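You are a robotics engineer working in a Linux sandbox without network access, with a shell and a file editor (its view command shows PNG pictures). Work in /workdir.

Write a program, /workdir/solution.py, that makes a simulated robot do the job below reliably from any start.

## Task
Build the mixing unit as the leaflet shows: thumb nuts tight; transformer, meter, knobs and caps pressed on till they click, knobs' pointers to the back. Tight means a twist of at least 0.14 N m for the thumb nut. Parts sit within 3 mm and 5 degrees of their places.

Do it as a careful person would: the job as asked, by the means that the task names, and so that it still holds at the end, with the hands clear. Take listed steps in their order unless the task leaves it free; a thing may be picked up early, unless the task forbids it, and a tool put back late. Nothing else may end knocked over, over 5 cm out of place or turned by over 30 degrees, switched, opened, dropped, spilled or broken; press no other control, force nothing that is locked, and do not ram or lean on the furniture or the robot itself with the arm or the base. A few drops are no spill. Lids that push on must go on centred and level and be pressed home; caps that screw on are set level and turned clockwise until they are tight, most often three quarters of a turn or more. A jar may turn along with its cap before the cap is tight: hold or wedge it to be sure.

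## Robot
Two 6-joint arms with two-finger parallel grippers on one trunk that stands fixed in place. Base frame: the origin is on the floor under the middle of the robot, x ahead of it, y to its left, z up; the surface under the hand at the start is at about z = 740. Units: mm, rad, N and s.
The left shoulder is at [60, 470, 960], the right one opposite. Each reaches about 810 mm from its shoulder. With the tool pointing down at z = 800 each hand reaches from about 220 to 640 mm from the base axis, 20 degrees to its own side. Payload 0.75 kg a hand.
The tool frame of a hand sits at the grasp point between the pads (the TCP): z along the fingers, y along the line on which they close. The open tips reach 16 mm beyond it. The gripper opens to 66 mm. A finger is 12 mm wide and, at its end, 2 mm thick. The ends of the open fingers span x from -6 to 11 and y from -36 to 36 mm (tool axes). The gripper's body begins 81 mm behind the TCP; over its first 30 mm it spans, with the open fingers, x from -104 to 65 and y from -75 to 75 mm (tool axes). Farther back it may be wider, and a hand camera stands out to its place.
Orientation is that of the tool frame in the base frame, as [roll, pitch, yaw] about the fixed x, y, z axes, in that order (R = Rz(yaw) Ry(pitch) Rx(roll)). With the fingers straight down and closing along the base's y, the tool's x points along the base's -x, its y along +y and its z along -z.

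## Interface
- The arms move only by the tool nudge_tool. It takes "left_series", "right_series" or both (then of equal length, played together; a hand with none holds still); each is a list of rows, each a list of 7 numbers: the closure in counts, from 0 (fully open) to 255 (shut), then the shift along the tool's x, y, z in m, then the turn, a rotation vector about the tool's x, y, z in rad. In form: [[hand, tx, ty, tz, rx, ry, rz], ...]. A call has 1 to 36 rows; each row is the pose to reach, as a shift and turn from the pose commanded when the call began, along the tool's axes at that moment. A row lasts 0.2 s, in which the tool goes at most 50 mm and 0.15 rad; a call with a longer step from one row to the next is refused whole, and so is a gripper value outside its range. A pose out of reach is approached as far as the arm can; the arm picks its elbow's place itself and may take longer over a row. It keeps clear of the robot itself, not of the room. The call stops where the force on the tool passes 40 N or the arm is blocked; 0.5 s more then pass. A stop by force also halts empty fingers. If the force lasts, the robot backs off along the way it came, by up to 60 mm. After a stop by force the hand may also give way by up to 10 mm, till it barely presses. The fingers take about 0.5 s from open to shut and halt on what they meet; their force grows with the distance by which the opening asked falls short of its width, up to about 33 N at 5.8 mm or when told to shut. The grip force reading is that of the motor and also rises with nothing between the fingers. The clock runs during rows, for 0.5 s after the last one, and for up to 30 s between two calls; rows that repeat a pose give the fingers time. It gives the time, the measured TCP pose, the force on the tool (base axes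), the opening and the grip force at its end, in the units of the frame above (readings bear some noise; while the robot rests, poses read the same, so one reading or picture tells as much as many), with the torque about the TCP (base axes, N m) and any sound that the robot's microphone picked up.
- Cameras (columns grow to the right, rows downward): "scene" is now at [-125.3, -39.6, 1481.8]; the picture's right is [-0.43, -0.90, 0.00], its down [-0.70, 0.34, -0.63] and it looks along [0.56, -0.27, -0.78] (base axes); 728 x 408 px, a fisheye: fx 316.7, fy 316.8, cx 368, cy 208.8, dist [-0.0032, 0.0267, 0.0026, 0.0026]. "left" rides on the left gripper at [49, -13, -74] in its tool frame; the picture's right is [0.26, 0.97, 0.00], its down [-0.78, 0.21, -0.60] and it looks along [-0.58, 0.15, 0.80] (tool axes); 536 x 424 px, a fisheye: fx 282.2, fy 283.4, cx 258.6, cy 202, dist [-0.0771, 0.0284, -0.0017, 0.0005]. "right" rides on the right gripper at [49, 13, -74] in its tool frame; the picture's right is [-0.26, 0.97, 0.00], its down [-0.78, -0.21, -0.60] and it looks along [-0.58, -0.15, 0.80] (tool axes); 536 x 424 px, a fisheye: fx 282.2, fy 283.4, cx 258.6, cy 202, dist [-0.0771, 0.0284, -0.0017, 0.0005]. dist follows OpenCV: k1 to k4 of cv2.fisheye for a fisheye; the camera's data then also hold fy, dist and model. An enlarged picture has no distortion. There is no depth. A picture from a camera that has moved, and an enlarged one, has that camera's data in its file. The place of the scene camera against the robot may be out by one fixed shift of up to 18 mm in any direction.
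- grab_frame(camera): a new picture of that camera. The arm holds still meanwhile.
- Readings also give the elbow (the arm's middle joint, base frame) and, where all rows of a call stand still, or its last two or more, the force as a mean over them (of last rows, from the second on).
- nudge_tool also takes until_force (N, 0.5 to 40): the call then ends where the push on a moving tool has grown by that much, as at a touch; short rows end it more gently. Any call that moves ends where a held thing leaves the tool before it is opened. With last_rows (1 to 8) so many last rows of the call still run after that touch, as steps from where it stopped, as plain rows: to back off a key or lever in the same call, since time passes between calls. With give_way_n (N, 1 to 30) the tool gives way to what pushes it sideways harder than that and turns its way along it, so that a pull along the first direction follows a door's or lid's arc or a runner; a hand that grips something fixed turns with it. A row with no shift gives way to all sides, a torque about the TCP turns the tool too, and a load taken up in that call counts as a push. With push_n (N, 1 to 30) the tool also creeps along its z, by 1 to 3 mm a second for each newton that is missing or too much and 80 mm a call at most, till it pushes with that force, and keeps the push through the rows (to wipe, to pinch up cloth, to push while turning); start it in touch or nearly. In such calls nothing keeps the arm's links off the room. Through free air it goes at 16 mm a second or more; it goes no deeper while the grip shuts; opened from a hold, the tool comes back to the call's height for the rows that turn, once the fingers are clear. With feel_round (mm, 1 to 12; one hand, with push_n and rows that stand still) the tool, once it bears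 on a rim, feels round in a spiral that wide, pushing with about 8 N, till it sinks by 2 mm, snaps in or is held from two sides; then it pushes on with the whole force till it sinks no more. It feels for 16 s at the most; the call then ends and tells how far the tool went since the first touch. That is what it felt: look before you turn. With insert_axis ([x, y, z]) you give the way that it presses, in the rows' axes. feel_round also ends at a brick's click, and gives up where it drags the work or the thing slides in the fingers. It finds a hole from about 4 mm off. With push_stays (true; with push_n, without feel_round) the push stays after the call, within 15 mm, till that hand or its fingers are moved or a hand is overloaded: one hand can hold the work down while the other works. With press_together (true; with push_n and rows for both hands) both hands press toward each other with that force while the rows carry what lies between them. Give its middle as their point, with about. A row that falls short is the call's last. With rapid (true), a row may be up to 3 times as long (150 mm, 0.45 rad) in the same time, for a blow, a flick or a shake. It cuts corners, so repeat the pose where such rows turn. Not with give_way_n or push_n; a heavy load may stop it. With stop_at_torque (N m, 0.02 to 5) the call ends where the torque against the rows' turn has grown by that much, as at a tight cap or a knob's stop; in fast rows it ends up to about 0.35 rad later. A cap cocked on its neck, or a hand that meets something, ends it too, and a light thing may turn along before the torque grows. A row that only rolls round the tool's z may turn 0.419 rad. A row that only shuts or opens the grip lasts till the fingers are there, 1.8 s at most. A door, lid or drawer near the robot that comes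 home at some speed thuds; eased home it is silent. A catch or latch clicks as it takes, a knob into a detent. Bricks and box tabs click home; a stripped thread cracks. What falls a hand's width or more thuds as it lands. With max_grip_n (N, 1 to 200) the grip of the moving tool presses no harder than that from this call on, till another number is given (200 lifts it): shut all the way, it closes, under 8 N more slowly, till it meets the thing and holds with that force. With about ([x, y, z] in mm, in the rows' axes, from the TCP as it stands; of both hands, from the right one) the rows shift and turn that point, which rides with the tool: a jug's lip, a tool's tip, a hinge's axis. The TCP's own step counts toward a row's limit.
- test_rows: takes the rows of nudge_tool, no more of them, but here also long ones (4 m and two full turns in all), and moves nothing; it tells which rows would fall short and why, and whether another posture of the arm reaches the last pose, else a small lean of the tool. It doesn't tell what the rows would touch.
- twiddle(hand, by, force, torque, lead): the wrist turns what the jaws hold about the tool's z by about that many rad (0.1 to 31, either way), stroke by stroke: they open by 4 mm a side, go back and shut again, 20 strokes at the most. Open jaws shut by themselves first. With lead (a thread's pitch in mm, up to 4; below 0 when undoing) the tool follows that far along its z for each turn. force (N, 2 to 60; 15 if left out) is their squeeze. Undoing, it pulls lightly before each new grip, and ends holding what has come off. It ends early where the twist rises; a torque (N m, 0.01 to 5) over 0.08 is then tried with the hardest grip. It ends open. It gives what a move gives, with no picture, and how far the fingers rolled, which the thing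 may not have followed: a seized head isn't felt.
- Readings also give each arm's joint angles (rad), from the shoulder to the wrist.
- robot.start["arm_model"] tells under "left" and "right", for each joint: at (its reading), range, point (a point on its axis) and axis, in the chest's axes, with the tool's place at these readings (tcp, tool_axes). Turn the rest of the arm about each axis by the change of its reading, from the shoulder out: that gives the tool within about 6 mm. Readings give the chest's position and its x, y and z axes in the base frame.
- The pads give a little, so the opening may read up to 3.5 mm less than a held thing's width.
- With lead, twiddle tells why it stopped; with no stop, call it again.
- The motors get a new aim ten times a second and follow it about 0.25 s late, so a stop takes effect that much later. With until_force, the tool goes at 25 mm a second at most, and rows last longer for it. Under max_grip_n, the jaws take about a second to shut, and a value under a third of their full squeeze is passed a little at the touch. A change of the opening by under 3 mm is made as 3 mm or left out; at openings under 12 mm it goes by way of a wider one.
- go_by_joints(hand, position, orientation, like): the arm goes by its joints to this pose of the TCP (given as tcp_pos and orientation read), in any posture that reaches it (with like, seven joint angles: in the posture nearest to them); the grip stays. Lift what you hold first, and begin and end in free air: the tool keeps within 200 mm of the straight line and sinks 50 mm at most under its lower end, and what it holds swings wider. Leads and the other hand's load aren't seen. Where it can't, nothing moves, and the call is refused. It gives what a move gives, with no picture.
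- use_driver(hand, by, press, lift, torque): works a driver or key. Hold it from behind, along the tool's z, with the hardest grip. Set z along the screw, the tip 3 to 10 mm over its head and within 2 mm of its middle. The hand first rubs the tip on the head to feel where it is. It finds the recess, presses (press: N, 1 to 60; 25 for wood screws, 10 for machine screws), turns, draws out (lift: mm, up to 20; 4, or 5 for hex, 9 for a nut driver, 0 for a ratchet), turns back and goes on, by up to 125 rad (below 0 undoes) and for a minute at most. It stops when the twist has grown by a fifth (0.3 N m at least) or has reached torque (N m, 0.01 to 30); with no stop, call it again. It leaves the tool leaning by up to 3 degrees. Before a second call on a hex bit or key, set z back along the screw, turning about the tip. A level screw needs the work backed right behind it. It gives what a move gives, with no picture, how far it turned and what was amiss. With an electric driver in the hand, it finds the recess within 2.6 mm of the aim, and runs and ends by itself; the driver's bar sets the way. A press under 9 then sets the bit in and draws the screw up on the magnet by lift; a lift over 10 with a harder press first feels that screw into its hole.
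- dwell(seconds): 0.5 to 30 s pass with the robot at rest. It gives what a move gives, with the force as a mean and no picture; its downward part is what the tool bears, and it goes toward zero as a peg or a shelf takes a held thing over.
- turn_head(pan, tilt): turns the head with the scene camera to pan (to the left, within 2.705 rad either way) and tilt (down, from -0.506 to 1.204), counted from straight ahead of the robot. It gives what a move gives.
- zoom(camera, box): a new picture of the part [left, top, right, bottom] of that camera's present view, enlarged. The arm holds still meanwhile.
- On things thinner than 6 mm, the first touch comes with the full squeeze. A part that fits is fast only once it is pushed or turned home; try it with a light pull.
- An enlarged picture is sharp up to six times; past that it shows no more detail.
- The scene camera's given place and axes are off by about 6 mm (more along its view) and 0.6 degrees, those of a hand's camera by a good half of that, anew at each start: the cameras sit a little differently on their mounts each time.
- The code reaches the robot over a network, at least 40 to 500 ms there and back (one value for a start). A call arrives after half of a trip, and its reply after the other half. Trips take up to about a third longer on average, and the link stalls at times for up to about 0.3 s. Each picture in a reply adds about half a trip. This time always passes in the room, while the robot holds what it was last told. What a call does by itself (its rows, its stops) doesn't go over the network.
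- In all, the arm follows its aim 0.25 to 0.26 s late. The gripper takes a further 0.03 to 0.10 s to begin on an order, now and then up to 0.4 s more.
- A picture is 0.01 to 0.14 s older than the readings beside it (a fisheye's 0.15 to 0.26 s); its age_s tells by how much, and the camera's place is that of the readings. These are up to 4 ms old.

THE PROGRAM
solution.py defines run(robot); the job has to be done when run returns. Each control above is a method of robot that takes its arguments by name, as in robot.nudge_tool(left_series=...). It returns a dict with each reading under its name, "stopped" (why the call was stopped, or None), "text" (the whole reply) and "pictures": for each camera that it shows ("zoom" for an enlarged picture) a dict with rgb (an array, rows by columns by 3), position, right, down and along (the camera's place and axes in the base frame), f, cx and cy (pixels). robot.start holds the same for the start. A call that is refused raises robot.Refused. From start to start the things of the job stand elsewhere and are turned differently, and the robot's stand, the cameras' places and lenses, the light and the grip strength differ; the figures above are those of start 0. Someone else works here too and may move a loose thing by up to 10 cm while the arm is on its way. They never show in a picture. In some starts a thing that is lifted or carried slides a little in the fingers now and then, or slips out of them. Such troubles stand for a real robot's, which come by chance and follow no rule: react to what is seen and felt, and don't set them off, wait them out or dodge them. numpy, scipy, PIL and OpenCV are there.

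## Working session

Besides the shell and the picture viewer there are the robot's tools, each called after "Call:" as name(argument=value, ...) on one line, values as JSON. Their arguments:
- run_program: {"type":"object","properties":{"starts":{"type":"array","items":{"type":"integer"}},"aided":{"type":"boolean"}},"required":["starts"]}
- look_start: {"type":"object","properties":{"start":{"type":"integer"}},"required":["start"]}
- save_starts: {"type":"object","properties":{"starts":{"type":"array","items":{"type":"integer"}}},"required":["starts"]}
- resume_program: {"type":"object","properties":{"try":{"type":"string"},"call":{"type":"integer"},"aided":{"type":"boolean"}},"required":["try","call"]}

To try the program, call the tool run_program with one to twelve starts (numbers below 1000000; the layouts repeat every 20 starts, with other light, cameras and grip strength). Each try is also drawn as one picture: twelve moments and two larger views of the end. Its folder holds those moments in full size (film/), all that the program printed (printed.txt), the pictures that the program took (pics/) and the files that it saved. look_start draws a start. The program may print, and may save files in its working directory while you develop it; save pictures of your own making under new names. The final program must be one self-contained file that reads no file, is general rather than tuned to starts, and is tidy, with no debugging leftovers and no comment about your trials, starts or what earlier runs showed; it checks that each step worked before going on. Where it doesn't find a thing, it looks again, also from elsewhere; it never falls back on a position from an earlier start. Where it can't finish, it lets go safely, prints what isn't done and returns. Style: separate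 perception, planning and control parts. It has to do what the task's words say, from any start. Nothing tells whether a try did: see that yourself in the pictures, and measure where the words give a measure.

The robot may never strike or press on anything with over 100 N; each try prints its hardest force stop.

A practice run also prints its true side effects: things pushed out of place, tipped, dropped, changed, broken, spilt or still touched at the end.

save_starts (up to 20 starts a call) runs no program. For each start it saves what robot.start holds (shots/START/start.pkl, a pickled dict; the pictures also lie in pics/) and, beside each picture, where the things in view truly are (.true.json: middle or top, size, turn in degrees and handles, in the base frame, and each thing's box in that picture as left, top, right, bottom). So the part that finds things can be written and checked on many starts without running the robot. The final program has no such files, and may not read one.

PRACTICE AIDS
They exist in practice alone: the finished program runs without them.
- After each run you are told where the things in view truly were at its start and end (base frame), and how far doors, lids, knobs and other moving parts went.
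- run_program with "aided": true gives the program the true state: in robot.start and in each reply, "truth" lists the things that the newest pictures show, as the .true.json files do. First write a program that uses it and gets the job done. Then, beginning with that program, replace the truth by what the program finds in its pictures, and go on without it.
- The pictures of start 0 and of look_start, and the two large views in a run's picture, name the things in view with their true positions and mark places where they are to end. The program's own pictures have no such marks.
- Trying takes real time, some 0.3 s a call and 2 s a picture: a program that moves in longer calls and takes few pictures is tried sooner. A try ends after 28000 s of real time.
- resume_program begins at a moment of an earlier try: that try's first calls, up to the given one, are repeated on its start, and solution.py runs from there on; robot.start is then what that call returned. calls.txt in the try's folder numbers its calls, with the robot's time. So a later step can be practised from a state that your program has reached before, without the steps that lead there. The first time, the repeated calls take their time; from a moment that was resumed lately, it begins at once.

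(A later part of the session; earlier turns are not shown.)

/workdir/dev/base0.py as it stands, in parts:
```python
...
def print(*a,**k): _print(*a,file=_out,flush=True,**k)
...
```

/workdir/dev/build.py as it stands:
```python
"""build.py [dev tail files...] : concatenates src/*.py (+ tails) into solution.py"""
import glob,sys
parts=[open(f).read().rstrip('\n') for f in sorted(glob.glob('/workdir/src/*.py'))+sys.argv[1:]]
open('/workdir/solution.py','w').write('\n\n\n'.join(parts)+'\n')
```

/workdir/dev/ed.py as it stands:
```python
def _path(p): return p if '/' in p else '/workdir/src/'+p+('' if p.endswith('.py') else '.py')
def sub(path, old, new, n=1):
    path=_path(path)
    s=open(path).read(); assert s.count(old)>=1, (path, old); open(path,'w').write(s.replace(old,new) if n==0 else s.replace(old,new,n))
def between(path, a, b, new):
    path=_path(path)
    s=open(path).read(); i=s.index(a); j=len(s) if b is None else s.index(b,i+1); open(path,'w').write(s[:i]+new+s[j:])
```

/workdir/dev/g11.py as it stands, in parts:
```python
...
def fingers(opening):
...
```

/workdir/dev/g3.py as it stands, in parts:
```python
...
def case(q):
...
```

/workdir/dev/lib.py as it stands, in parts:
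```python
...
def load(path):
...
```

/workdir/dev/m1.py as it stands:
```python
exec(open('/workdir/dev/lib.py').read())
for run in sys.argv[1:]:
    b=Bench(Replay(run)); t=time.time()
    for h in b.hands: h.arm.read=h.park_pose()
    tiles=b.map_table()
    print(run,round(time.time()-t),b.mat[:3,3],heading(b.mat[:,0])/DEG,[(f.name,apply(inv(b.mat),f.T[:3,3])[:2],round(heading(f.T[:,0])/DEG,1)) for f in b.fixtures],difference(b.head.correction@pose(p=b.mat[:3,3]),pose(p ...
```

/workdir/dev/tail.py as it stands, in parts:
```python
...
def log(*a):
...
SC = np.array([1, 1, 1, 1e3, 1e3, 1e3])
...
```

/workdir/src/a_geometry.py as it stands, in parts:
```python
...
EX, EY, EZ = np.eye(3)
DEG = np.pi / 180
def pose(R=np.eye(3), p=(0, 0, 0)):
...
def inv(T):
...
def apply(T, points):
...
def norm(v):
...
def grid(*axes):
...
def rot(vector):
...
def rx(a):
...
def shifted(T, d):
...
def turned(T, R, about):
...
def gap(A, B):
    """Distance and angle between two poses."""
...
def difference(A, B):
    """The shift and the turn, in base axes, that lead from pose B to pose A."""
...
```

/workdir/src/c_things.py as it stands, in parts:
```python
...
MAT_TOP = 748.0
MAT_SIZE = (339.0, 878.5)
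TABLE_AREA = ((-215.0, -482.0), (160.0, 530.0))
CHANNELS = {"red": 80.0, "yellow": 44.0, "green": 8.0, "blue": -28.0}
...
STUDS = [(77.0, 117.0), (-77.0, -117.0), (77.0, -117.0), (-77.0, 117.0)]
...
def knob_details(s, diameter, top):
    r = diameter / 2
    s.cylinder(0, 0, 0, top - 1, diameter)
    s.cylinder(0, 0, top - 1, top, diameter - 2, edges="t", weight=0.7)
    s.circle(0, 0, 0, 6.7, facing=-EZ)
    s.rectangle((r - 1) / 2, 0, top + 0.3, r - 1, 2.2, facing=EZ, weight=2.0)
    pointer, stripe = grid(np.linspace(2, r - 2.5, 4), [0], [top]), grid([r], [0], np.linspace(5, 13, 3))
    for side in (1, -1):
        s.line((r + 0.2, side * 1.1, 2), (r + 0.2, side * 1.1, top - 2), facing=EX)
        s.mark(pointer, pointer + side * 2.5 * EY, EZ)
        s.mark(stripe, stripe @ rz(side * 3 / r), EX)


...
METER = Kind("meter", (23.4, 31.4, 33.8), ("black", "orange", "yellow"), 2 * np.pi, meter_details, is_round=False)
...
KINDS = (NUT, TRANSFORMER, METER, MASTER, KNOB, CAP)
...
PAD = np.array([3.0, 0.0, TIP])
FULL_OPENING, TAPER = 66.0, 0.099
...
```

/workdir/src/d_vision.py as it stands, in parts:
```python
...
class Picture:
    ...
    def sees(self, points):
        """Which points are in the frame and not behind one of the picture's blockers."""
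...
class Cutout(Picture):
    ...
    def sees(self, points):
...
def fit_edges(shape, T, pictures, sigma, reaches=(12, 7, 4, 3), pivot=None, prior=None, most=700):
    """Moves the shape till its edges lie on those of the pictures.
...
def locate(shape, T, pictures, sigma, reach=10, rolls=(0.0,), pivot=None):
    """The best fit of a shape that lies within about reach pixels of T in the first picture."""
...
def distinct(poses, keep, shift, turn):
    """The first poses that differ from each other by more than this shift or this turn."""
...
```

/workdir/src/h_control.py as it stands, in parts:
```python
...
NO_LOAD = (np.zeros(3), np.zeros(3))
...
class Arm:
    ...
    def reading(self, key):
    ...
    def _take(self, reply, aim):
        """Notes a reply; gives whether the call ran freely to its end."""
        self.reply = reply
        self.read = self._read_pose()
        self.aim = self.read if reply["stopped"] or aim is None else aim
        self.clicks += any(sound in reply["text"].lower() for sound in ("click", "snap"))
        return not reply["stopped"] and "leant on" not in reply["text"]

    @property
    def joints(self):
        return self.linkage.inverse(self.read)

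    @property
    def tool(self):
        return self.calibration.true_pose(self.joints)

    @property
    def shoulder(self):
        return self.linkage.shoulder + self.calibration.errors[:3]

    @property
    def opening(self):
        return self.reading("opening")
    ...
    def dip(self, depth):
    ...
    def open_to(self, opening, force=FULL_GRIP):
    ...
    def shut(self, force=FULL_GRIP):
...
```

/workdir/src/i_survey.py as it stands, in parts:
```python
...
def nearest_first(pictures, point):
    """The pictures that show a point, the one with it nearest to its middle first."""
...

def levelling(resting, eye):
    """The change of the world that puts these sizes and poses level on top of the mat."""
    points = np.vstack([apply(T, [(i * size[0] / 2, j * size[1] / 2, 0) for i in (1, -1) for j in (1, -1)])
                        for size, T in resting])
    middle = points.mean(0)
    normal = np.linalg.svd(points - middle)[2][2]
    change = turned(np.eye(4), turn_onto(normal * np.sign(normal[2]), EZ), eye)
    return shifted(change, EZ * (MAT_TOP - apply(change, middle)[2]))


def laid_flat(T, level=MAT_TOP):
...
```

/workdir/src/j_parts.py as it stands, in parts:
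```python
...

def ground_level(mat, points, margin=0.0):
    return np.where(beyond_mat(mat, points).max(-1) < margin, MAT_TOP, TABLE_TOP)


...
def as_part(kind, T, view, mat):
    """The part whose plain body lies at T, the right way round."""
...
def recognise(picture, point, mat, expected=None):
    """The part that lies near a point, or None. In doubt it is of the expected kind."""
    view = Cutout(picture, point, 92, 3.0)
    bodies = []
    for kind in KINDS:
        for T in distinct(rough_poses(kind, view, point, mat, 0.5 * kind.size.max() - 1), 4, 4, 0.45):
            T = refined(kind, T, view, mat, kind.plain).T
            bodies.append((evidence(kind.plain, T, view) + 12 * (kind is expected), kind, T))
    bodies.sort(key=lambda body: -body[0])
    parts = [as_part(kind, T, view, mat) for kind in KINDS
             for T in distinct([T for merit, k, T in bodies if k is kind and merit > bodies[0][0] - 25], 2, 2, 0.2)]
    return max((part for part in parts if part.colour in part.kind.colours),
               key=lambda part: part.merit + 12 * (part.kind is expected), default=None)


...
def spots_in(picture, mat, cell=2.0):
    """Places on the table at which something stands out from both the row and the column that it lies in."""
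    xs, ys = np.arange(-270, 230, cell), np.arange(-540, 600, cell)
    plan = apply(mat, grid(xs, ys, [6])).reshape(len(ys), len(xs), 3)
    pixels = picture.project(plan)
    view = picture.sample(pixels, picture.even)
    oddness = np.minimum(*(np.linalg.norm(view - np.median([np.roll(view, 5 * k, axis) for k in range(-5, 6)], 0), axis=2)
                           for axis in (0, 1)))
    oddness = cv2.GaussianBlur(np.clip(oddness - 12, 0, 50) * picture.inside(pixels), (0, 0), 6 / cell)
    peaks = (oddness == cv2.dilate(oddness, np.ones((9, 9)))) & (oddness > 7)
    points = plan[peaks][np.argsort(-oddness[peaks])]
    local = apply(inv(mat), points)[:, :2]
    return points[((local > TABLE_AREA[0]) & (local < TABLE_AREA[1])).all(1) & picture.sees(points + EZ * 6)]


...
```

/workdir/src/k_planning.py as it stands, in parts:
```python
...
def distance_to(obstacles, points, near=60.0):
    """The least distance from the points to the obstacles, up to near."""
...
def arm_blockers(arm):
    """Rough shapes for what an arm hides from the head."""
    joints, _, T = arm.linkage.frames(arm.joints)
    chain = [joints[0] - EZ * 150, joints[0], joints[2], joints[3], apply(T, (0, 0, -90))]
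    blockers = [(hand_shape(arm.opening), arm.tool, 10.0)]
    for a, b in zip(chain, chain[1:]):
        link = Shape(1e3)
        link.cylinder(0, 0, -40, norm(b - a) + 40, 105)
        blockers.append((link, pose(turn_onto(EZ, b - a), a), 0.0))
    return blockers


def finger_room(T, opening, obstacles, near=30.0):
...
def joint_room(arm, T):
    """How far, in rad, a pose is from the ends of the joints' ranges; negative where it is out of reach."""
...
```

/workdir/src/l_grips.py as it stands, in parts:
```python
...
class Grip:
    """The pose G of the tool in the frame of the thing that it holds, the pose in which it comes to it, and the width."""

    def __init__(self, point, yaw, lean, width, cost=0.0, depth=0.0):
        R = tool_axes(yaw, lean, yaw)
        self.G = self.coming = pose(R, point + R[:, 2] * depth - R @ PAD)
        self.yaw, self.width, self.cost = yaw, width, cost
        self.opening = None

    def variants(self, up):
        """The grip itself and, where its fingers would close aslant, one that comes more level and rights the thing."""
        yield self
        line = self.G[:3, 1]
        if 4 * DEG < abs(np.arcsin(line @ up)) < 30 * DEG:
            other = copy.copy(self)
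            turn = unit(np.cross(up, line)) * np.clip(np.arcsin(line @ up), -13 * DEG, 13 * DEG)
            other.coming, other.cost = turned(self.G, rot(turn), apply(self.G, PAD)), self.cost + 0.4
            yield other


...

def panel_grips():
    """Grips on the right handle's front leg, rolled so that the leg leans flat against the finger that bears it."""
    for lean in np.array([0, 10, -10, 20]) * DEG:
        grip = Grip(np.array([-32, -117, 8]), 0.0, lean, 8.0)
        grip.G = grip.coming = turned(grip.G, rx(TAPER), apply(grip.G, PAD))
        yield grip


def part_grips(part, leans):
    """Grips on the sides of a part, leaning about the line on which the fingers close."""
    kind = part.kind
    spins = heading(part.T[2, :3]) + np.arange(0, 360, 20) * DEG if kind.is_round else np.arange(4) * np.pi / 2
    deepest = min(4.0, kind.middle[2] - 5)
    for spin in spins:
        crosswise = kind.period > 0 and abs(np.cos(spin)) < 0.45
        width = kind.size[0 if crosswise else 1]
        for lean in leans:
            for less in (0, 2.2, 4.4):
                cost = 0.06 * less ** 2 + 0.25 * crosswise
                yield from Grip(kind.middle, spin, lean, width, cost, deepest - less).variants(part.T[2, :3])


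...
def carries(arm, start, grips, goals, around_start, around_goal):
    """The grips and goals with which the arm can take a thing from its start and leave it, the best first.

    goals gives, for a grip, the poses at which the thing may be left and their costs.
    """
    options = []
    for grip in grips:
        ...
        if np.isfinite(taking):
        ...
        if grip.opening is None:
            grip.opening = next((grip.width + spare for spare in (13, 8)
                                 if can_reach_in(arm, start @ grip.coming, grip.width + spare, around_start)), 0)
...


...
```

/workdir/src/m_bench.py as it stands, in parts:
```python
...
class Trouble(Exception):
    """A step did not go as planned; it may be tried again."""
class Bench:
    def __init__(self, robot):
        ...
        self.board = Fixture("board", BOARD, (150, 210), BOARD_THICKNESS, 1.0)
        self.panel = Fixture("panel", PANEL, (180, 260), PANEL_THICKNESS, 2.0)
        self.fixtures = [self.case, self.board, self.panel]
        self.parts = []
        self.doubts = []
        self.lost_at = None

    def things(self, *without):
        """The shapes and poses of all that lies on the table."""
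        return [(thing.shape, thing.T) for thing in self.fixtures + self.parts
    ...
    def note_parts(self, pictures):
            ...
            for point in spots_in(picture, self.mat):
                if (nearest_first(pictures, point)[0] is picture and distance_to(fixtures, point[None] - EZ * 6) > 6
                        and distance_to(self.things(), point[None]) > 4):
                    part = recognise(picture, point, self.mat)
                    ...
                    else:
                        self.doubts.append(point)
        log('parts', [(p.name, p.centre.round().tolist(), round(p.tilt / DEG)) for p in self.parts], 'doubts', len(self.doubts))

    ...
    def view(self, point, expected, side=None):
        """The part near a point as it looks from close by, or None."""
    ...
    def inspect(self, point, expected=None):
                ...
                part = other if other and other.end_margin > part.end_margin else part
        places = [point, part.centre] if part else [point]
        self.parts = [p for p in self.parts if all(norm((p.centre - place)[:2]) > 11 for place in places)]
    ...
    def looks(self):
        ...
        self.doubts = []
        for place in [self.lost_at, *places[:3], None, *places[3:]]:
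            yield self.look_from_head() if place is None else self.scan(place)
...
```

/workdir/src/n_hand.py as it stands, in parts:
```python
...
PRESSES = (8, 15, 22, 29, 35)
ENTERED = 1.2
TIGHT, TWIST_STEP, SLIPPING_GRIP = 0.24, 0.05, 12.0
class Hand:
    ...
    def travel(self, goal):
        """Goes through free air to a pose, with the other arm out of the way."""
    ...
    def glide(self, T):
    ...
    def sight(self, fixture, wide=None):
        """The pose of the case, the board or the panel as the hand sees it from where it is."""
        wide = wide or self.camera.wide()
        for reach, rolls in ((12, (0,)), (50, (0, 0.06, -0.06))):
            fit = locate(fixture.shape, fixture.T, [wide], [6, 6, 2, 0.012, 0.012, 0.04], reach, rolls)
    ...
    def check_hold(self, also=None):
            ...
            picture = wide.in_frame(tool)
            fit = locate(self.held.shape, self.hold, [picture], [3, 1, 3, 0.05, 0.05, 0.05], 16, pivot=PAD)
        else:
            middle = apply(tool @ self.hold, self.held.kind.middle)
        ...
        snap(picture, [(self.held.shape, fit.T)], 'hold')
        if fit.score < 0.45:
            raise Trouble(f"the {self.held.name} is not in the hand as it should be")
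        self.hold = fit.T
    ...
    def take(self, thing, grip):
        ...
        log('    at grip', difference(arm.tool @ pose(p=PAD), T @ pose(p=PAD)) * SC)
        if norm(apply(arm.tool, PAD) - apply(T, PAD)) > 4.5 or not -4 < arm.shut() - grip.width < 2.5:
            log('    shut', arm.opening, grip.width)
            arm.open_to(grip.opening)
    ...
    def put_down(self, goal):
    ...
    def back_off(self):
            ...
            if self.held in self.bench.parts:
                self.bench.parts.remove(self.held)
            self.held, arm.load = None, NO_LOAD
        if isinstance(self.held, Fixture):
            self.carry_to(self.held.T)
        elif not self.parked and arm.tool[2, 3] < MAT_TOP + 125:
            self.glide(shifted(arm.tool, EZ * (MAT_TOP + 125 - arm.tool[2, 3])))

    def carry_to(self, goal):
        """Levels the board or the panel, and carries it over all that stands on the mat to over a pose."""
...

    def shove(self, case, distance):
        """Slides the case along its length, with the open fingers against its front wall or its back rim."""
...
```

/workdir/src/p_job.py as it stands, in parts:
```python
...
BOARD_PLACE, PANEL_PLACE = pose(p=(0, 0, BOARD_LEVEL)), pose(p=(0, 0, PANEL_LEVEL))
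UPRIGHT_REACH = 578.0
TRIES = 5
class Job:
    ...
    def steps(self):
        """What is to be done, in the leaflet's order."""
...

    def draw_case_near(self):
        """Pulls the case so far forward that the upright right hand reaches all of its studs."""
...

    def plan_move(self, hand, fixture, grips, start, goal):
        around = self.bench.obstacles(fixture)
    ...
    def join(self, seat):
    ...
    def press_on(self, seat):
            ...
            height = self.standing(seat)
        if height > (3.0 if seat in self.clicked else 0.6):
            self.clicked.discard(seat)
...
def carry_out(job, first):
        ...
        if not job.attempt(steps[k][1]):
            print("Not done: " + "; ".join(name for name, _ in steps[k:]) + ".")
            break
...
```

View /tmp/r58.png

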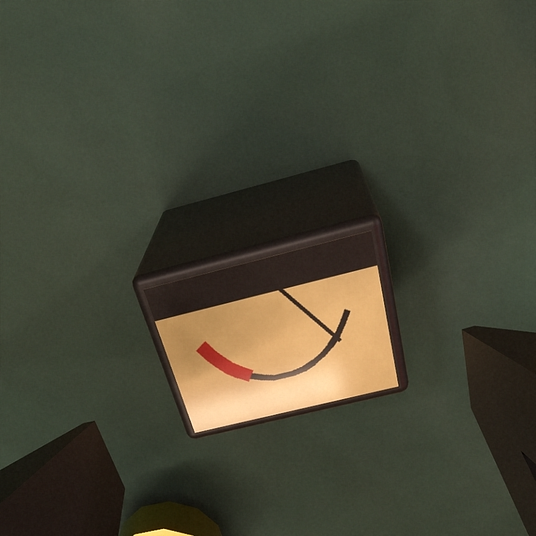

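```bash
cd /workdir; cat > /tmp/edit1.py <<'E'
exec(open('/workdir/dev/ed.py').read())
# meter
sub('j_parts','''    parts = [as_part(kind, T, view, mat) for kind in KINDS
             for T in distinct([T for merit, k, T in bodies if k is kind and merit > bodies[0][0] - 25], 2, 2, 0.2)]
''','''    parts = []
    for kind in KINDS:
        keep, spare = (4, 55) if kind is METER else (2, 25)
        poses = [T for merit, other, T in bodies if other is kind and merit > bodies[0][0] - spare]
        parts += [as_part(kind, T, view, mat) for T in distinct(poses, keep, 2, 0.2)]
''')
sub('j_parts','''    @property
    def name(self):''','''    @property
    def top_margin(self):
        """How sure it is which end is its top; the meter has to show its dial for that."""
        return self.spin_margin / 2 if self.kind is METER else self.end_margin

    @property
    def name(self):''')
between('m_bench','        for side in (1, -1):\n            if part and abs','        places = [point, part.centre]','''        for side in (part.T[:3, 2], -part.T[:3, 2]) if part and abs(part.T[2, 2]) < 0.6 else ():
            if part.top_margin < 15:
                other = self.view(part.centre, part.kind, side)
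                part = other if other and other.top_margin > part.top_margin else part
''')
# junk
sub('c_things','(160.0, 530.0))','(160.0, 512.0))')
sub('j_parts','''    local = apply(inv(mat), points)[:, :2]
    return points[((local > TABLE_AREA[0]) & (local < TABLE_AREA[1])).all(1) & picture.sees(points + EZ * 6)]
''','''    return points[(room_on_table(mat, points) > 0) & picture.sees(points + EZ * 6)]
''')
sub('j_parts','''def ground_level(''','''def room_on_table(mat, points):
    """How far points lie inside the area in which parts may be."""
    local = apply(inv(mat), points)[..., :2]
    return np.minimum(local - TABLE_AREA[0], TABLE_AREA[1] - local).min(-1)


def ground_level(''')
sub('j_parts','''    return max((part for part in parts if part.colour in part.kind.colours),''','''    return max((part for part in parts if part.colour in part.kind.colours and room_on_table(mat, part.centre) > 5),''')
sub('m_bench','''                    else:
                        self.doubts.append(point)''','''                    elif room_on_table(self.mat, point) > 12:
                        self.doubts.append(point)''')
sub('k_planning','arm.tool, 10.0)]','arm.tool, -4.0)]')
sub('m_bench','PANEL_THICKNESS, 2.0)','PANEL_THICKNESS, 3.5)')
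# panel grip
sub('l_grips','''    """The pose G of the tool in the frame of the thing that it holds, the pose in which it comes to it, and the width."""
''','''    """The pose G of the tool in the frame of the thing that it holds, the pose in which it comes to it, and the width.

    The fingers come so many spare mm wider than that, and sink by so much more before they shut.
    """

    spares, sink = (13, 8), 0.0
''')
between('l_grips','def panel_grips','def part_grips','''def panel_grips():
    """Grips with the tips down on the plate, on the right handle's front leg, which leans flat against the lower finger."""
    for lean, cost in ((10, 0.0), (0, 0.15), (20, 0.15), (-10, 0.4)):
        grip = Grip(np.array([-32.5, -117, 7.5]), 0.0, lean * DEG, 8.0, cost)
        grip.G = grip.coming = turned(grip.G, rx(TAPER), apply(grip.G, PAD))
        grip.spares, grip.sink = (9,), 6.0
        yield grip


''')
sub('l_grips','for spare in (13, 8)','for spare in grip.spares')
sub('n_hand','''        if norm(apply(arm.tool, PAD) - apply(T, PAD)) > 4.5 or not -4 < arm.shut() - grip.width < 2.5:
''','''        miss = norm(apply(arm.tool, PAD) - apply(T, PAD))
        if grip.sink:
            arm.dip(arm.tool[2, 3] - T[2, 3] + grip.sink)
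        if miss > 4.5 or not -4 < arm.shut() - grip.width < 2.5:
''')
sub('n_hand','''            fit = locate(self.held.shape, self.hold, [picture], [3, 1, 3, 0.05, 0.05, 0.05], 16, pivot=PAD)
''','''            fit = fit_held(self.held.shape, self.hold, picture)
''')
sub('n_hand','if fit.score < 0.45:\n            raise Trouble(f"the {self.held.name} is not in the hand','if fit.score < (0.58 if close is wide else 0.45):\n            raise Trouble(f"the {self.held.name} is not in the hand')
sub('i_survey','def levelling(','''def fit_held(shape, hold, picture):
    """The fit of the board or the panel in the tool's frame, where it may have swung between the fingers."""
    fits = [locate(shape, hold, [picture], [3, 1, 3, 0.05, 0.05, 0.05], 16, pivot=PAD)]
    if fits[0].score < 0.75:
        fits += [fit_edges(shape, turned(hold, rot(swing), PAD), [picture], [3, 1, 3, 0.1, 0.2, 0.1], pivot=PAD, most=250)
                 for swing in grid(np.linspace(-0.2, 0.2, 5), np.linspace(-0.4, 0.4, 9), [-0.1, 0, 0.1])]
    return max(fits, key=lambda fit: fit.score - 0.2 * gap(fit.T, hold)[1])


def levelling(''')
sub('n_hand','''            self.carry_to(self.held.T)
        elif''','''            try:
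                self.carry_to(self.held.T)
            except Trouble:
                self.put_back_blindly()
        elif''')
sub('n_hand','''    def carry_to(self''','''    def put_back_blindly(self):
        """Takes the board or the panel back to where it lay, however it hangs in the hand."""
        self.hold = shifted(inv(self.grip.G), -self.grip.sink / 2 * EZ)
        high = shifted(self.held.T @ inv(self.hold), EZ * 125)
        self.glide(shifted(self.arm.tool, EZ * (high[2, 3] - self.arm.tool[2, 3])))
        self.glide(high)
        self.put_down(self.held.T)

    def carry_to(self''')
sub('n_hand','(50, (0, 0.06, -0.06))):','(50, (0, 0.06, -0.06, 0.13, -0.13))):')
# shove
between('n_hand','    def shove(',None,'''    def shove(self, case, goal):
        """Slides the case along its length to a pose, with the open fingers against its front wall or its back rim."""
        arm = self.arm
        sense = np.sign((inv(case.T) @ goal)[0, 3])
        for lean in np.array([20, 28, 36]) * DEG:
            P = Grip(np.array([-90 * sense, 0, 26]), 0.0, lean, 0.0).G
            while finger_room(P, FULL_OPENING, [(case.shape, np.eye(4))]) < 12:
                P = shifted(P, -sense * EX)
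            if joint_room(arm, case.T @ shifted(P, EZ * 45)) > 0:
                break
        self.travel(case.T @ shifted(P, EZ * 45))
        arm.open_to(FULL_OPENING)
        self.glide(self.sight(case) @ P)
        touching = shifted(P, sense * 12 * EX)
        way = sense * goal[:3, 0]
        for force in SHOVES:
            arm.load = (PAD, -force * way)
            free = arm.glide(goal @ touching, 7.0, free=False)
            log('   shove', force, difference(arm.tool, goal @ touching) * SC, arm.reading('contact_force'))
            if not free or way @ (goal @ touching - arm.tool)[:3, 3] < 3:
                break
        arm.load = NO_LOAD
        case.T = laid_flat(arm.tool @ inv(touching))
        self.glide(shifted(arm.tool, -way * 12))
        self.glide(shifted(arm.tool, EZ * 45))
        self.sight(case)
''')
sub('n_hand','ENTERED = 1.2','SHOVES = (3, 6, 9, 13, 18)\nENTERED = 1.2')
between('p_job','    def draw_case_near','    def plan_move','''    def stud_reach(self, T):
        """How far the right arm has to reach for the farthest stud of the case."""
        return np.linalg.norm((apply(T, np.c_[STUDS, np.zeros(4)]) - self.hand.arm.shoulder)[:, :2], axis=1).max()

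    def draw_case_near(self):
        """Pulls the case so far forward that the upright right hand reaches all of its studs."""
        mat = self.bench.mat
        for _ in range(3):
            T = self.case.T
            square = pose(mat[:3, :3], T[:3, 3])
            for needed in range(0, 200, 2):
                goal = square @ pose(p=-EX * needed)
                back = (inv(mat) @ goal)[0, 3]
                if back < -116 or (back < 22 and self.stud_reach(goal) < UPRIGHT_REACH):
                    break
            log('case needs', needed)
            if needed < 14:
                return
            self.hand.shove(self.case, goal)
            self.drawn += gap(self.case.T, T)[0]

    def push_case_back(self):
        if self.drawn > 15:
            T = self.case.T
            self.hand.shove(self.case, T @ pose(p=EX * self.drawn))
            self.drawn -= gap(self.case.T, T)[0]
        if self.drawn > 30:
            raise Trouble("the unit did not slide back")

''')
sub('p_job','UPRIGHT_REACH = 578.0','UPRIGHT_REACH = 573.0')
# clicked
sub('p_job','if height > (3.0 if seat in self.clicked else 0.6):','if height > (seat.entry - 1 if seat in self.clicked else 0.6):')
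sub('p_job','''print("Not done: " + "; ".join(name for name, _ in steps[k:]) + ".")''','''print(f"Not done: {steps[k][0]} and the {len(steps) - k - 1} steps after it.")''')
E
python3 /tmp/edit1.py; python3 dev/names.py; grep -n "def hand_shape" -A10 src/c_things.py; grep -n "def sees" -B2 -A16 src/d_vision.py; grep -h "mixing unit case\|\"name\": \"case" -A3 shots/*/pics/000_scene.true.json | head -20; python3 - <<'E'
import json,glob
for f in sorted(glob.glob('/workdir/shots/*/pics/000_scene.true.json'))[:20]:
    d=json.load(open(f)); d=d if isinstance(d,list) else d.get('things',d)
    print([ (t['name'][:8],t.get('yaw')) for t in d if any(k in t['name'] for k in ('case','panel','board'))])
E
```

```text
undefined set()
unused {'plain', 'sys', 'truth', 'run', 'io', 'dump', 'GAIN_X'}
unused methods ['on_level', 'persistent_id', 'persistent_load']
285:def hand_shape(opening):
286-    """What the hand hides from its own camera."""
287-    s = Shape(1.0)
288-    for side in (1, -1):
289-        for corners in finger_blocks(side, opening):
290-            s.block(corners)
291-    s.box(-45, 0, -130, -72, 130, 150, edges="")
292-    return s
293-
294-
95-        return other
96-
97:    def sees(self, points):
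98-        """Which points are in the frame and not behind one of the picture's blockers."""
99-        ok = self.inside(self.project(points))
100-        for shape, T, margin in self.blockers:
101-            back = inv(T)
102-            ok[ok] = ~shape.hides(apply(back, points[ok]), apply(back, self.camera[:3, 3]), margin)
103-        return ok
104-
105-
106-class Cutout(Picture):
107-    """The surroundings of a point in a picture, redrawn without distortion at so many pixels a mm."""
108-
109-    def __init__(self, source, point, width, scale):
110-        eye, axes = source.camera[:3, 3], source.camera[:3, :3]
111-        scale = min(scale, 1.6 * source.f[0] / norm(point - eye))
112-        n, f = int(width * scale), scale * norm(point - eye)
113-        camera = pose(turn_onto(axes[:, 2], point - eye) @ axes, eye)
--
118-        self.source, self.scale = source, scale
119-
120:    def sees(self, points):
121-        return self.inside(self.project(points)) & self.source.sees(points)
122-
123-
124-class Outline:
125-    """The edge points of a shape that one picture should show when the shape is at a pose."""
126-
127-    def __init__(self, shape, T, picture, most=700):
128-        eye = apply(inv(T), picture.camera[:3, 3])
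129-        points = shape.edge_points(eye)
130-        facing = shape.rows[:, 6:9]
131-        ok = ~facing.any(1) | ((unit(eye - points) * facing).sum(1) > 0.1)
132-        ok[ok] = picture.sees(apply(T, points[ok]))
133-        index = np.flatnonzero(ok)
134-        if len(index) > 2 * most:
135-            index = index[np.linspace(0, len(index) - 1, 2 * most).astype(int)]
136-        self.index = index[~shape.hides(points[index], eye)]
[('circuit ', -90.0), ('mixing u', -90.0)]
[('circuit ', -90.0), ('mixing u', -90.0)]
[('circuit ', -90.0), ('mixing u', -90.0)]
[('circuit ', -90.0), ('mixing u', -90.0)]
[('circuit ', -90.0), ('mixing u', -90.0)]
[('circuit ', -90.0), ('mixing u', -90.0)]
[('circuit ', -90.0), ('mixing u', -90.0)]
[('circuit ', -90.0), ('mixing u', -90.0)]
[('circuit ', -90.0), ('mixing u', -90.0)]
[('circuit ', -90.0), ('mixing u', -90.0)]
[('circuit ', -90.0), ('mixing u', -90.0)]
[('circuit ', -90.0), ('mixing u', -90.0)]
[('circuit ', -90.0), ('mixing u', -90.0)]
[('circuit ', -90.0), ('mixing u', -90.0)]
[('circuit ', -90.0), ('mixing u', -90.0)]
[('circuit ', -90.0), ('mixing u', -90.0)]
[('circuit ', -90.0), ('mixing u', -90.0)]
[('circuit ', -90.0), ('mixing u', -90.0)]
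[('circuit ', -90.0), ('mixing u', -90.0)]
[('circuit ', -90.0), ('mixing u', -90.0)]
```

```bash
cd /workdir; cat > /tmp/edit2.py <<'E'
exec(open('/workdir/dev/ed.py').read())
sub('m_bench','''        self.doubts = []
        for place in [self.lost_at''','''        for place in [self.lost_at''')
sub('n_hand','''                self.bench.parts.remove(self.held)
''','''                self.bench.parts.remove(self.held)
                self.bench.lost_at = arm.tool[:3, 3] * (1, 1, 0) + EZ * MAT_TOP
''')
sub('m_bench','''                if (nearest_first(pictures, point)[0] is picture and distance_to(fixtures, point[None] - EZ * 6) > 6
''','''                if (nearest_first(pictures, point)[0] is picture and distance_to(fixtures, point[None] - EZ * 6) > 6
''')
E
python3 /tmp/edit2.py; python3 dev/names.py; cd dev; time python3 q3.py 2>&1 | cut -c1-110; python3 m1.py 032_start125 2>&1 | cut -c1-900; cd ..; python3 dev/build.py dev/tail.py
```

```text
undefined set()
unused {'truth', 'run', 'dump', 'io', 'sys', 'GAIN_X', 'plain'}
unused methods ['on_level', 'persistent_id', 'persistent_load']
032_start121 220 meter 0.94 115 [352.01 126.15 760.17] 89 [0.49 0.87 0.01] 0 0 track [(0.89, 0.1, -0.1, -0.2),
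032_start121 224 meter 0.98 228 [350.58 126.01 760.55] 89 [0.48 0.88 0.01] 139 80 track [(0.95, -0.1, -0.1, -0
032_start121 249 meter 0.89 204 [330.09  44.86 764.56] 0 [0. 0. 1.] 121 79 track [(0.89, 0.1, -0.2, -0.1), (0.
032_start121 254 meter 0.91 201 [327.26  44.61 764.9 ] 0 [ 0. -0.  1.] 146 81 track [(0.95, 0.1, -0.0, -0.2), 
032_start135 417 meter 0.94 91 [353.13 333.98 751.46] 91 [ 0.97 -0.26 -0.02] 26 0 track [(0.82, 0.1, -0.0, 0.1
032_start135 439 meter 0.9 105 [333.97  30.23 759.16] 91 [ 0.66 -0.75 -0.01] 63 0 track [(0.89, 0.2, -0.2, -0.
032_start135 461 meter 0.88 103 [335.53  30.91 758.97] 90 [ 0.67 -0.74 -0.  ] 98 0 track [(0.92, 0.1, -0.0, -0
032_start135 484 meter 0.88 100 [334.73  33.07 759.51] 92 [ 0.67 -0.74 -0.03] 28 0 track [(0.88, 0.2, -0.1, -0
032_start135 488 meter 0.97 223 [334.31  33.01 759.72] 90 [ 0.67 -0.74  0.01] 125 77 track [(0.95, -0.0, 0.0, 
032_start135 511 meter 0.9 108 [334.13  31.83 759.23] 90 [ 0.98 -0.2  -0.  ] 5 0 track [(0.87, 0.2, -0.2, -0.4
032_start135 515 meter 0.94 217 [334.02  31.92 759.36] 90 [ 0.98 -0.2   0.01] 126 79 track [(0.93, -0.1, -0.0,
032_start135 538 meter 0.94 222 [336.7   32.75 764.61] 0 [-0.01  0.01  1.  ] 151 78 track [(0.91, 0.1, -0.0, -
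032_start135 544 meter 0.92 203 [335.45  32.48 765.  ] 0 [-0. -0.  1.] 130 80 track [(0.95, -0.2, 0.1, 0.1), (
map [0.8, 0.86]
map [0.8, 0.86, 0.98]
mat 0.897838310635774
032_start125 9 [ 512.42 -190.    748.05] -0.22103962248831802 [('case', array([11.34, -0.8 ]), -0.2), ('board', array([ 76.28, 304.16]), -0.2), ('panel', array([  71.65, -300.58]), -0.2)] [ -1.9    6.12 -14.71   7.89   2.45  -0.  ]
real	0m20.966s
user	0m15.582s
sys	0m0.956s
```

Call:
run_program(starts=[140,141,142,143,145,151], aided=true)

```text
start 140: the program ran to its end; ended at 2186 s after 1425 calls; force stops 0; side effects: none; picture: runs/034_start140/film.png
truly, at the start (base frame, mm): circuit board middle [534.0, -43.0, 771.0], turned -90.0 degrees; mixing unit panel middle [529.0, -648.0, 766.0], turned -90.0 degrees; copper transformer middle [417.0, -36.0, 760.0], turned 88.0 degrees; level meter middle [297.0, 103.0, 757.0], turned -176.0 degrees; gain knob middle [349.0, -784.0, 756.0], turned -118.0 degrees; fader cap middle [309.0, -694.0, 755.0], turned 131.0 degrees; thumb nut middle [348.0, 78.0, 754.0], turned 77.0 degrees; gain knob middle [350.0, -646.0, 756.0], turned -29.0 degrees; fader cap middle [340.0, -536.0, 755.0], turned -75.0 degrees; thumb nut middle [318.0, -101.0, 754.0], turned -154.0 degrees; gain knob middle [306.0, -810.0, 750.0], turned 0.0 degrees; fader cap middle [416.0, -798.0, 752.0], turned -160.0 degrees; thumb nut middle [405.0, 90.0, 754.0], turned -175.0 degrees; gain knob middle [391.0, -692.0, 756.0], turned 2.0 degrees; fader cap middle [297.0, -589.0, 755.0], turned -91.0 degrees; thumb nut middle [375.0, 37.0, 754.0], turned 69.0 degrees
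truly, at the end (base frame, mm): circuit board middle [460.0, -342.0, 783.0], turned -90.0 degrees; mixing unit panel middle [460.0, -341.0, 809.0], turned -90.0 degrees; level meter middle [487.0, -416.0, 779.0], turned -90.0 degrees; gain knob middle [482.0, -262.0, 804.0], turned -90.0 degrees; fader cap middle [414.0, -262.0, 803.0], turned 90.0 degrees; thumb nut middle [537.0, -459.0, 801.0], turned -30.0 degrees; gain knob middle [482.0, -298.0, 804.0], turned -90.0 degrees; fader cap middle [430.0, -298.0, 803.0], turned -90.0 degrees; thumb nut middle [537.0, -225.0, 801.0], turned 165.0 degrees; gain knob middle [482.0, -334.0, 804.0], turned -90.0 degrees; fader cap middle [417.0, -800.0, 751.0], turned -164.0 degrees; thumb nut middle [383.0, -224.0, 801.0], turned 142.0 degrees; gain knob middle [481.0, -370.0, 804.0], turned -90.0 degrees; fader cap middle [297.0, -589.0, 755.0], turned -91.0 degrees; thumb nut middle [383.0, -458.0, 801.0], turned 3.0 degrees; master knob middle [419.0, -416.0, 804.0], turned -100.0 degrees
truly, parts that move: teal mailer front wall turns from 90 (shut) to 0 (open) degrees: 0 at the start, 0 to 0 on the way, 0 at the end; teal mailer left front ear turns from 90 (shut) to 0 (open) degrees: -0 at the start, -0 to -0 on the way, -0 at the end
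Trouble: it found no way there; nothing moved.
Trouble: the fingers did not close on the thumb nut.
Trouble: the green fader cap is out of reach.
Trouble: the green fader cap is out of reach.
Trouble: the green fader cap is out of reach.
Trouble: the green fader cap is out of reach.
Trouble: the green fader cap is out of reach.
Not done: the green fader cap at [-52.1   8. ] and the 2 steps after it.

start 141: the program ran to its end; ended at 2346 s after 1604 calls; force stops 1, the hardest at 46 N; side effects: mx case tipped; mx case on the floor; mx board on the floor; mx meter on the floor; mx panel on the floor; mx knob0 on the floor; picture: runs/034_start141/film.png
truly, at the start (base frame, mm): circuit board middle [534.0, 57.0, 771.0], turned -90.0 degrees; mixing unit panel middle [529.0, -548.0, 766.0], turned -90.0 degrees; copper transformer middle [443.0, 221.0, 751.0], turned 2.0 degrees; level meter middle [358.0, 116.0, 760.0], turned 151.0 degrees; gain knob middle [292.0, -702.0, 748.0], turned -14.0 degrees; fader cap middle [373.0, -670.0, 755.0], turned 38.0 degrees; thumb nut middle [389.0, 204.0, 750.0], turned -175.0 degrees; gain knob middle [273.0, -499.0, 750.0], turned -97.0 degrees; fader cap middle [346.0, -622.0, 755.0], turned -11.0 degrees; thumb nut middle [395.0, 23.0, 754.0], turned 8.0 degrees; gain knob middle [332.0, -469.0, 756.0], turned -132.0 degrees; fader cap middle [387.0, -439.0, 755.0], turned 117.0 degrees; thumb nut middle [296.0, 85.0, 754.0], turned -162.0 degrees; gain knob middle [301.0, -657.0, 756.0], turned 135.0 degrees; fader cap middle [410.0, -487.0, 755.0], turned -146.0 degrees; thumb nut middle [317.0, -38.0, 754.0], turned 67.0 degrees
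truly, at the end (base frame, mm): gain knob middle [-639.0, -590.0, 8.0], turned 58.0 degrees; fader cap middle [373.0, -670.0, 755.0], turned 38.0 degrees; gain knob middle [273.0, -499.0, 750.0], turned -97.0 degrees; fader cap middle [346.0, -622.0, 755.0], turned -11.0 degrees; gain knob middle [332.0, -469.0, 756.0], turned -132.0 degrees; gain knob middle [301.0, -657.0, 756.0], turned 135.0 degrees; fader cap middle [358.0, -592.0, 755.0], turned 99.0 degrees
truly, parts that move: teal mailer left front ear turns from 90 (shut) to 0 (open) degrees: -0 at the start, -0 to -0 on the way, -0 at the end; teal mailer front wall turns from 90 (shut) to 0 (open) degrees: 0 at the start, 0 to 0 on the way, 0 at the end
Trouble: it found no way there; nothing moved.
Trouble: the master knob does not go in.
Trouble: the master knob does not go in.
Trouble: the arm was stopped on its way.
Trouble: it found no way there; nothing moved.
Trouble: no red gain knob is to be seen.
Trouble: no red gain knob is to be seen.
Trouble: no red gain knob is to be seen.
Not done: the red gain knob at [22. 80.] and the 8 steps after it.

start 142: the program ran to its end; ended at 829 s after 593 calls; force stops 0; side effects: none; picture: runs/034_start142/film.png
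truly, at the start (base frame, mm): circuit board middle [584.0, 57.0, 771.0], turned -90.0 degrees; mixing unit panel middle [579.0, -548.0, 766.0], turned -90.0 degrees; copper transformer middle [362.0, 188.0, 760.0], turned 95.0 degrees; level meter middle [452.0, 191.0, 760.0], turned 114.0 degrees; gain knob middle [441.0, -554.0, 756.0], turned 96.0 degrees; fader cap middle [321.0, -633.0, 747.0], turned -160.0 degrees; thumb nut middle [373.0, 36.0, 754.0], turned 95.0 degrees; gain knob middle [344.0, -518.0, 756.0], turned -84.0 degrees; fader cap middle [410.0, -662.0, 755.0], turned 123.0 degrees; thumb nut middle [348.0, 114.0, 754.0], turned 90.0 degrees; gain knob middle [460.0, -674.0, 756.0], turned 43.0 degrees; fader cap middle [406.0, -489.0, 755.0], turned -76.0 degrees; thumb nut middle [426.0, 79.0, 754.0], turned -131.0 degrees; gain knob middle [399.0, -602.0, 756.0], turned -163.0 degrees; fader cap middle [450.0, -440.0, 755.0], turned -94.0 degrees; thumb nut middle [360.0, -16.0, 754.0], turned -178.0 degrees
truly, at the end (base frame, mm): circuit board middle [440.0, -225.0, 783.0], turned -85.0 degrees; mixing unit panel middle [441.0, -225.0, 809.0], turned -85.0 degrees; copper transformer middle [495.0, -193.0, 774.0], turned 49.0 degrees; level meter middle [475.0, -296.0, 779.0], turned -85.0 degrees; fader cap middle [321.0, -633.0, 747.0], turned -160.0 degrees; thumb nut middle [373.0, 36.0, 754.0], turned 95.0 degrees; gain knob middle [344.0, -518.0, 756.0], turned -84.0 degrees; fader cap middle [410.0, -662.0, 755.0], turned 123.0 degrees; thumb nut middle [348.0, 114.0, 754.0], turned 90.0 degrees; gain knob middle [460.0, -674.0, 756.0], turned 43.0 degrees; thumb nut middle [426.0, 79.0, 754.0], turned -131.0 degrees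; gain knob middle [399.0, -602.0, 756.0], turned -163.0 degrees; thumb nut middle [506.0, -100.0, 801.0], turned 163.0 degrees; master knob middle [429.0, -16.0, 756.0], turned -143.0 degrees
truly, parts that move: teal mailer right front ear turns from 90 (shut) to 0 (open) degrees: -0 at the start, -0 to -0 on the way, -0 at the end; teal mailer left front ear turns from 90 (shut) to 0 (open) degrees: -0 at the start, -0 to -0 on the way, -0 at the end; teal mailer front wall turns from 90 (shut) to 0 (open) degrees: 0 at the start, 0 to 0 on the way, 0 at the end
Trouble: the thumb nut has seized before it is down.
Trouble: the thumb nut is no longer between the fingers.
Trouble: the thumb nut is no longer between the fingers.
Trouble: the thumb nut is no longer between the fingers.
Trouble: the thumb nut is no longer between the fingers.
Not done: the thumb nut at [ 77. 117.] and the 13 steps after it.

start 143: the program ran to its end; ended at 2431 s after 1455 calls; force stops 0; side effects: none; picture: runs/034_start143/film.png
truly, at the start (base frame, mm): circuit board middle [534.0, 107.0, 771.0], turned -90.0 degrees; mixing unit panel middle [529.0, -498.0, 766.0], turned -90.0 degrees; copper transformer middle [350.0, 260.0, 751.0], turned -1.0 degrees; level meter middle [386.0, 104.0, 760.0], turned -3.0 degrees; gain knob middle [358.0, -445.0, 756.0], turned -38.0 degrees; fader cap middle [298.0, -498.0, 755.0], turned 117.0 degrees; thumb nut middle [426.0, 149.0, 754.0], turned 133.0 degrees; gain knob middle [414.0, -394.0, 756.0], turned -178.0 degrees; fader cap middle [305.0, -612.0, 755.0], turned -131.0 degrees; thumb nut middle [382.0, 195.0, 754.0], turned 58.0 degrees; gain knob middle [390.0, -633.0, 756.0], turned -141.0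 degrees; fader cap middle [315.0, -552.0, 755.0], turned 113.0 degrees; thumb nut middle [385.0, 57.0, 754.0], turned 28.0 degrees; gain knob middle [347.0, -506.0, 756.0], turned -57.0 degrees; fader cap middle [331.0, -398.0, 755.0], turned -101.0 degrees; thumb nut middle [315.0, 155.0, 754.0], turned 148.0 degrees
truly, at the end (base frame, mm): circuit board middle [351.0, -142.0, 783.0], turned -95.0 degrees; mixing unit panel middle [350.0, -142.0, 809.0], turned -96.0 degrees; level meter middle [371.0, -219.0, 779.0], turned -96.0 degrees; gain knob middle [356.0, -445.0, 756.0], turned -38.0 degrees; fader cap middle [296.0, -498.0, 755.0], turned 117.0 degrees; thumb nut middle [416.0, -266.0, 801.0], turned 48.0 degrees; gain knob middle [412.0, -394.0, 756.0], turned -178.0 degrees; fader cap middle [303.0, -612.0, 755.0], turned -131.0 degrees; thumb nut middle [380.0, 195.0, 754.0], turned 58.0 degrees; gain knob middle [388.0, -633.0, 756.0], turned -141.0 degrees; fader cap middle [313.0, -552.0, 755.0], turned 113.0 degrees; thumb nut middle [438.0, -33.0, 801.0], turned -147.0 degrees; gain knob middle [345.0, -506.0, 756.0], turned -57.0 degrees; fader cap middle [329.0, -398.0, 755.0], turned -101.0 degrees; thumb nut middle [263.0, -252.0, 801.0], turned 104.0 degrees; master knob middle [389.0, 30.0, 756.0], turned 38.0 degrees
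truly, parts that move: teal mailer front wall turns from 90 (shut) to 0 (open) degrees: 0 at the start, 0 to 0 on the way, 0 at the end; teal mailer left front ear turns from 90 (shut) to 0 (open) degrees: -0 at the start, -0 to -0 on the way, -0 at the end
Trouble: the board is not in the hand as it should be.
Trouble: the board is out of reach.
Trouble: the board is not in the hand as it should be.
Trouble: the board is not in the hand as it should be.
Trouble: it found no way there; nothing moved.
Trouble: the thumb nut is no longer between the fingers.
Trouble: the thumb nut is no longer between the fingers.
Trouble: the thumb nut is no longer between the fingers.
Trouble: the thumb nut is no longer between the fingers.
Trouble: the arm was stopped on its way.
Trouble: the thumb nut has seized before it is down.
Trouble: the fingers did not close on the thumb nut.
Trouble: the thumb nut has seized before it is down.
Trouble: the thumb nut is no longer between the fingers.
Trouble: the thumb nut is no longer between the fingers.
Not done: the thumb nut at [  77. -117.] and the 11 steps after it.

start 145: the program ran to its end; ended at 921 s after 541 calls; force stops 0; side effects: none; picture: runs/034_start145/film.png
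truly, at the start (base frame, mm): circuit board middle [584.0, 107.0, 771.0], turned -90.0 degrees; mixing unit panel middle [579.0, -498.0, 766.0], turned -90.0 degrees; copper transformer middle [385.0, 194.0, 760.0], turned 180.0 degrees; level meter middle [435.0, 218.0, 760.0], turned -9.0 degrees; gain knob middle [446.0, -540.0, 756.0], turned 177.0 degrees; fader cap middle [457.0, -504.0, 755.0], turned -122.0 degrees; thumb nut middle [391.0, 238.0, 754.0], turned 170.0 degrees; gain knob middle [453.0, -400.0, 756.0], turned 80.0 degrees; fader cap middle [401.0, -652.0, 747.0], turned 51.0 degrees; thumb nut middle [380.0, 29.0, 754.0], turned -28.0 degrees; gain knob middle [352.0, -625.0, 756.0], turned -73.0 degrees; fader cap middle [398.0, -438.0, 755.0], turned -86.0 degrees; thumb nut middle [351.0, 233.0, 754.0], turned -6.0 degrees; gain knob middle [343.0, -565.0, 756.0], turned -171.0 degrees; fader cap middle [377.0, -490.0, 755.0], turned -14.0 degrees; thumb nut middle [350.0, 75.0, 754.0], turned -57.0 degrees
truly, at the end (base frame, mm): circuit board middle [402.0, -78.0, 783.0], turned -92.0 degrees; mixing unit panel middle [401.0, -78.0, 809.0], turned -92.0 degrees; level meter middle [428.0, -153.0, 779.0], turned -92.0 degrees; gain knob middle [445.0, -540.0, 756.0], turned 177.0 degrees; fader cap middle [456.0, -504.0, 755.0], turned -122.0 degrees; thumb nut middle [389.0, 238.0, 754.0], turned 170.0 degrees; gain knob middle [452.0, -400.0, 756.0], turned 80.0 degrees; fader cap middle [401.0, -652.0, 747.0], turned 51.0 degrees; thumb nut middle [483.0, 36.0, 801.0], turned -57.0 degrees; gain knob middle [351.0, -625.0, 756.0], turned -73.0 degrees; fader cap middle [397.0, -438.0, 755.0], turned -86.0 degrees; thumb nut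 middle [349.0, 233.0, 754.0], turned -6.0 degrees; gain knob middle [342.0, -565.0, 756.0], turned -171.0 degrees; fader cap middle [376.0, -490.0, 755.0], turned -14.0 degrees; thumb nut middle [348.0, 75.0, 754.0], turned -57.0 degrees; master knob middle [480.0, 90.0, 756.0], turned -178.0 degrees
Trouble: the arm was stopped on its way.
Trouble: the thumb nut is out of reach.
Trouble: the thumb nut is out of reach.
Trouble: the thumb nut is out of reach.
Trouble: the thumb nut is out of reach.
Not done: the thumb nut at [ -77. -117.] and the 12 steps after it.

start 151: the program ran to its end; ended at 1740 s after 1157 calls; force stops 1, the hardest at 40 N; side effects: none; picture: runs/034_start151/film.png
truly, at the start (base frame, mm): circuit board middle [484.0, 107.0, 771.0], turned -90.0 degrees; mixing unit panel middle [479.0, -498.0, 766.0], turned -90.0 degrees; copper transformer middle [371.0, 195.0, 760.0], turned 11.0 degrees; level meter middle [372.0, 119.0, 760.0], turned -35.0 degrees; gain knob middle [266.0, -655.0, 750.0], turned -174.0 degrees; fader cap middle [306.0, -643.0, 754.0], turned 40.0 degrees; thumb nut middle [414.0, 251.0, 749.0], turned 55.0 degrees; gain knob middle [346.0, -572.0, 756.0], turned 150.0 degrees; fader cap middle [312.0, -506.0, 755.0], turned -111.0 degrees; thumb nut middle [323.0, 103.0, 754.0], turned -12.0 degrees; gain knob middle [269.0, -558.0, 756.0], turned 170.0 degrees; fader cap middle [264.0, -596.0, 755.0], turned -107.0 degrees; thumb nut middle [293.0, 176.0, 754.0], turned -54.0 degrees; gain knob middle [264.0, -511.0, 756.0], turned -114.0 degrees; fader cap middle [349.0, -469.0, 755.0], turned -107.0 degrees; thumb nut middle [300.0, 259.0, 750.0], turned 8.0 degrees
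truly, at the end (base frame, mm): circuit board middle [405.0, -198.0, 783.0], turned -90.0 degrees; mixing unit panel middle [407.0, -196.0, 809.0], turned -90.0 degrees; level meter middle [433.0, -272.0, 779.0], turned -90.0 degrees; gain knob middle [266.0, -655.0, 750.0], turned -174.0 degrees; fader cap middle [306.0, -647.0, 752.0], turned 49.0 degrees; thumb nut middle [329.0, -80.0, 801.0], turned 139.0 degrees; gain knob middle [346.0, -572.0, 756.0], turned 150.0 degrees; fader cap middle [312.0, -506.0, 755.0], turned -111.0 degrees; thumb nut middle [483.0, -80.0, 801.0], turned -55.0 degrees; gain knob middle [269.0, -558.0, 756.0], turned 170.0 degrees; fader cap middle [264.0, -596.0, 755.0], turned -107.0 degrees; gain knob middle [264.0, -511.0, 756.0], turned -114.0 degrees; master knob middle [365.0, -271.0, 804.0], turned -90.0 degrees
Trouble: the arm was stopped on its way.
Trouble: there is no free way for the arm.
Trouble: it found no way there; nothing moved.
Trouble: the red gain knob does not lie as it seemed to.
Trouble: the red gain knob does not lie as it seemed to.
Trouble: the red gain knob does not lie as it seemed to.
Not done: the red gain knob at [22. 80.] and the 8 steps after it.
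```

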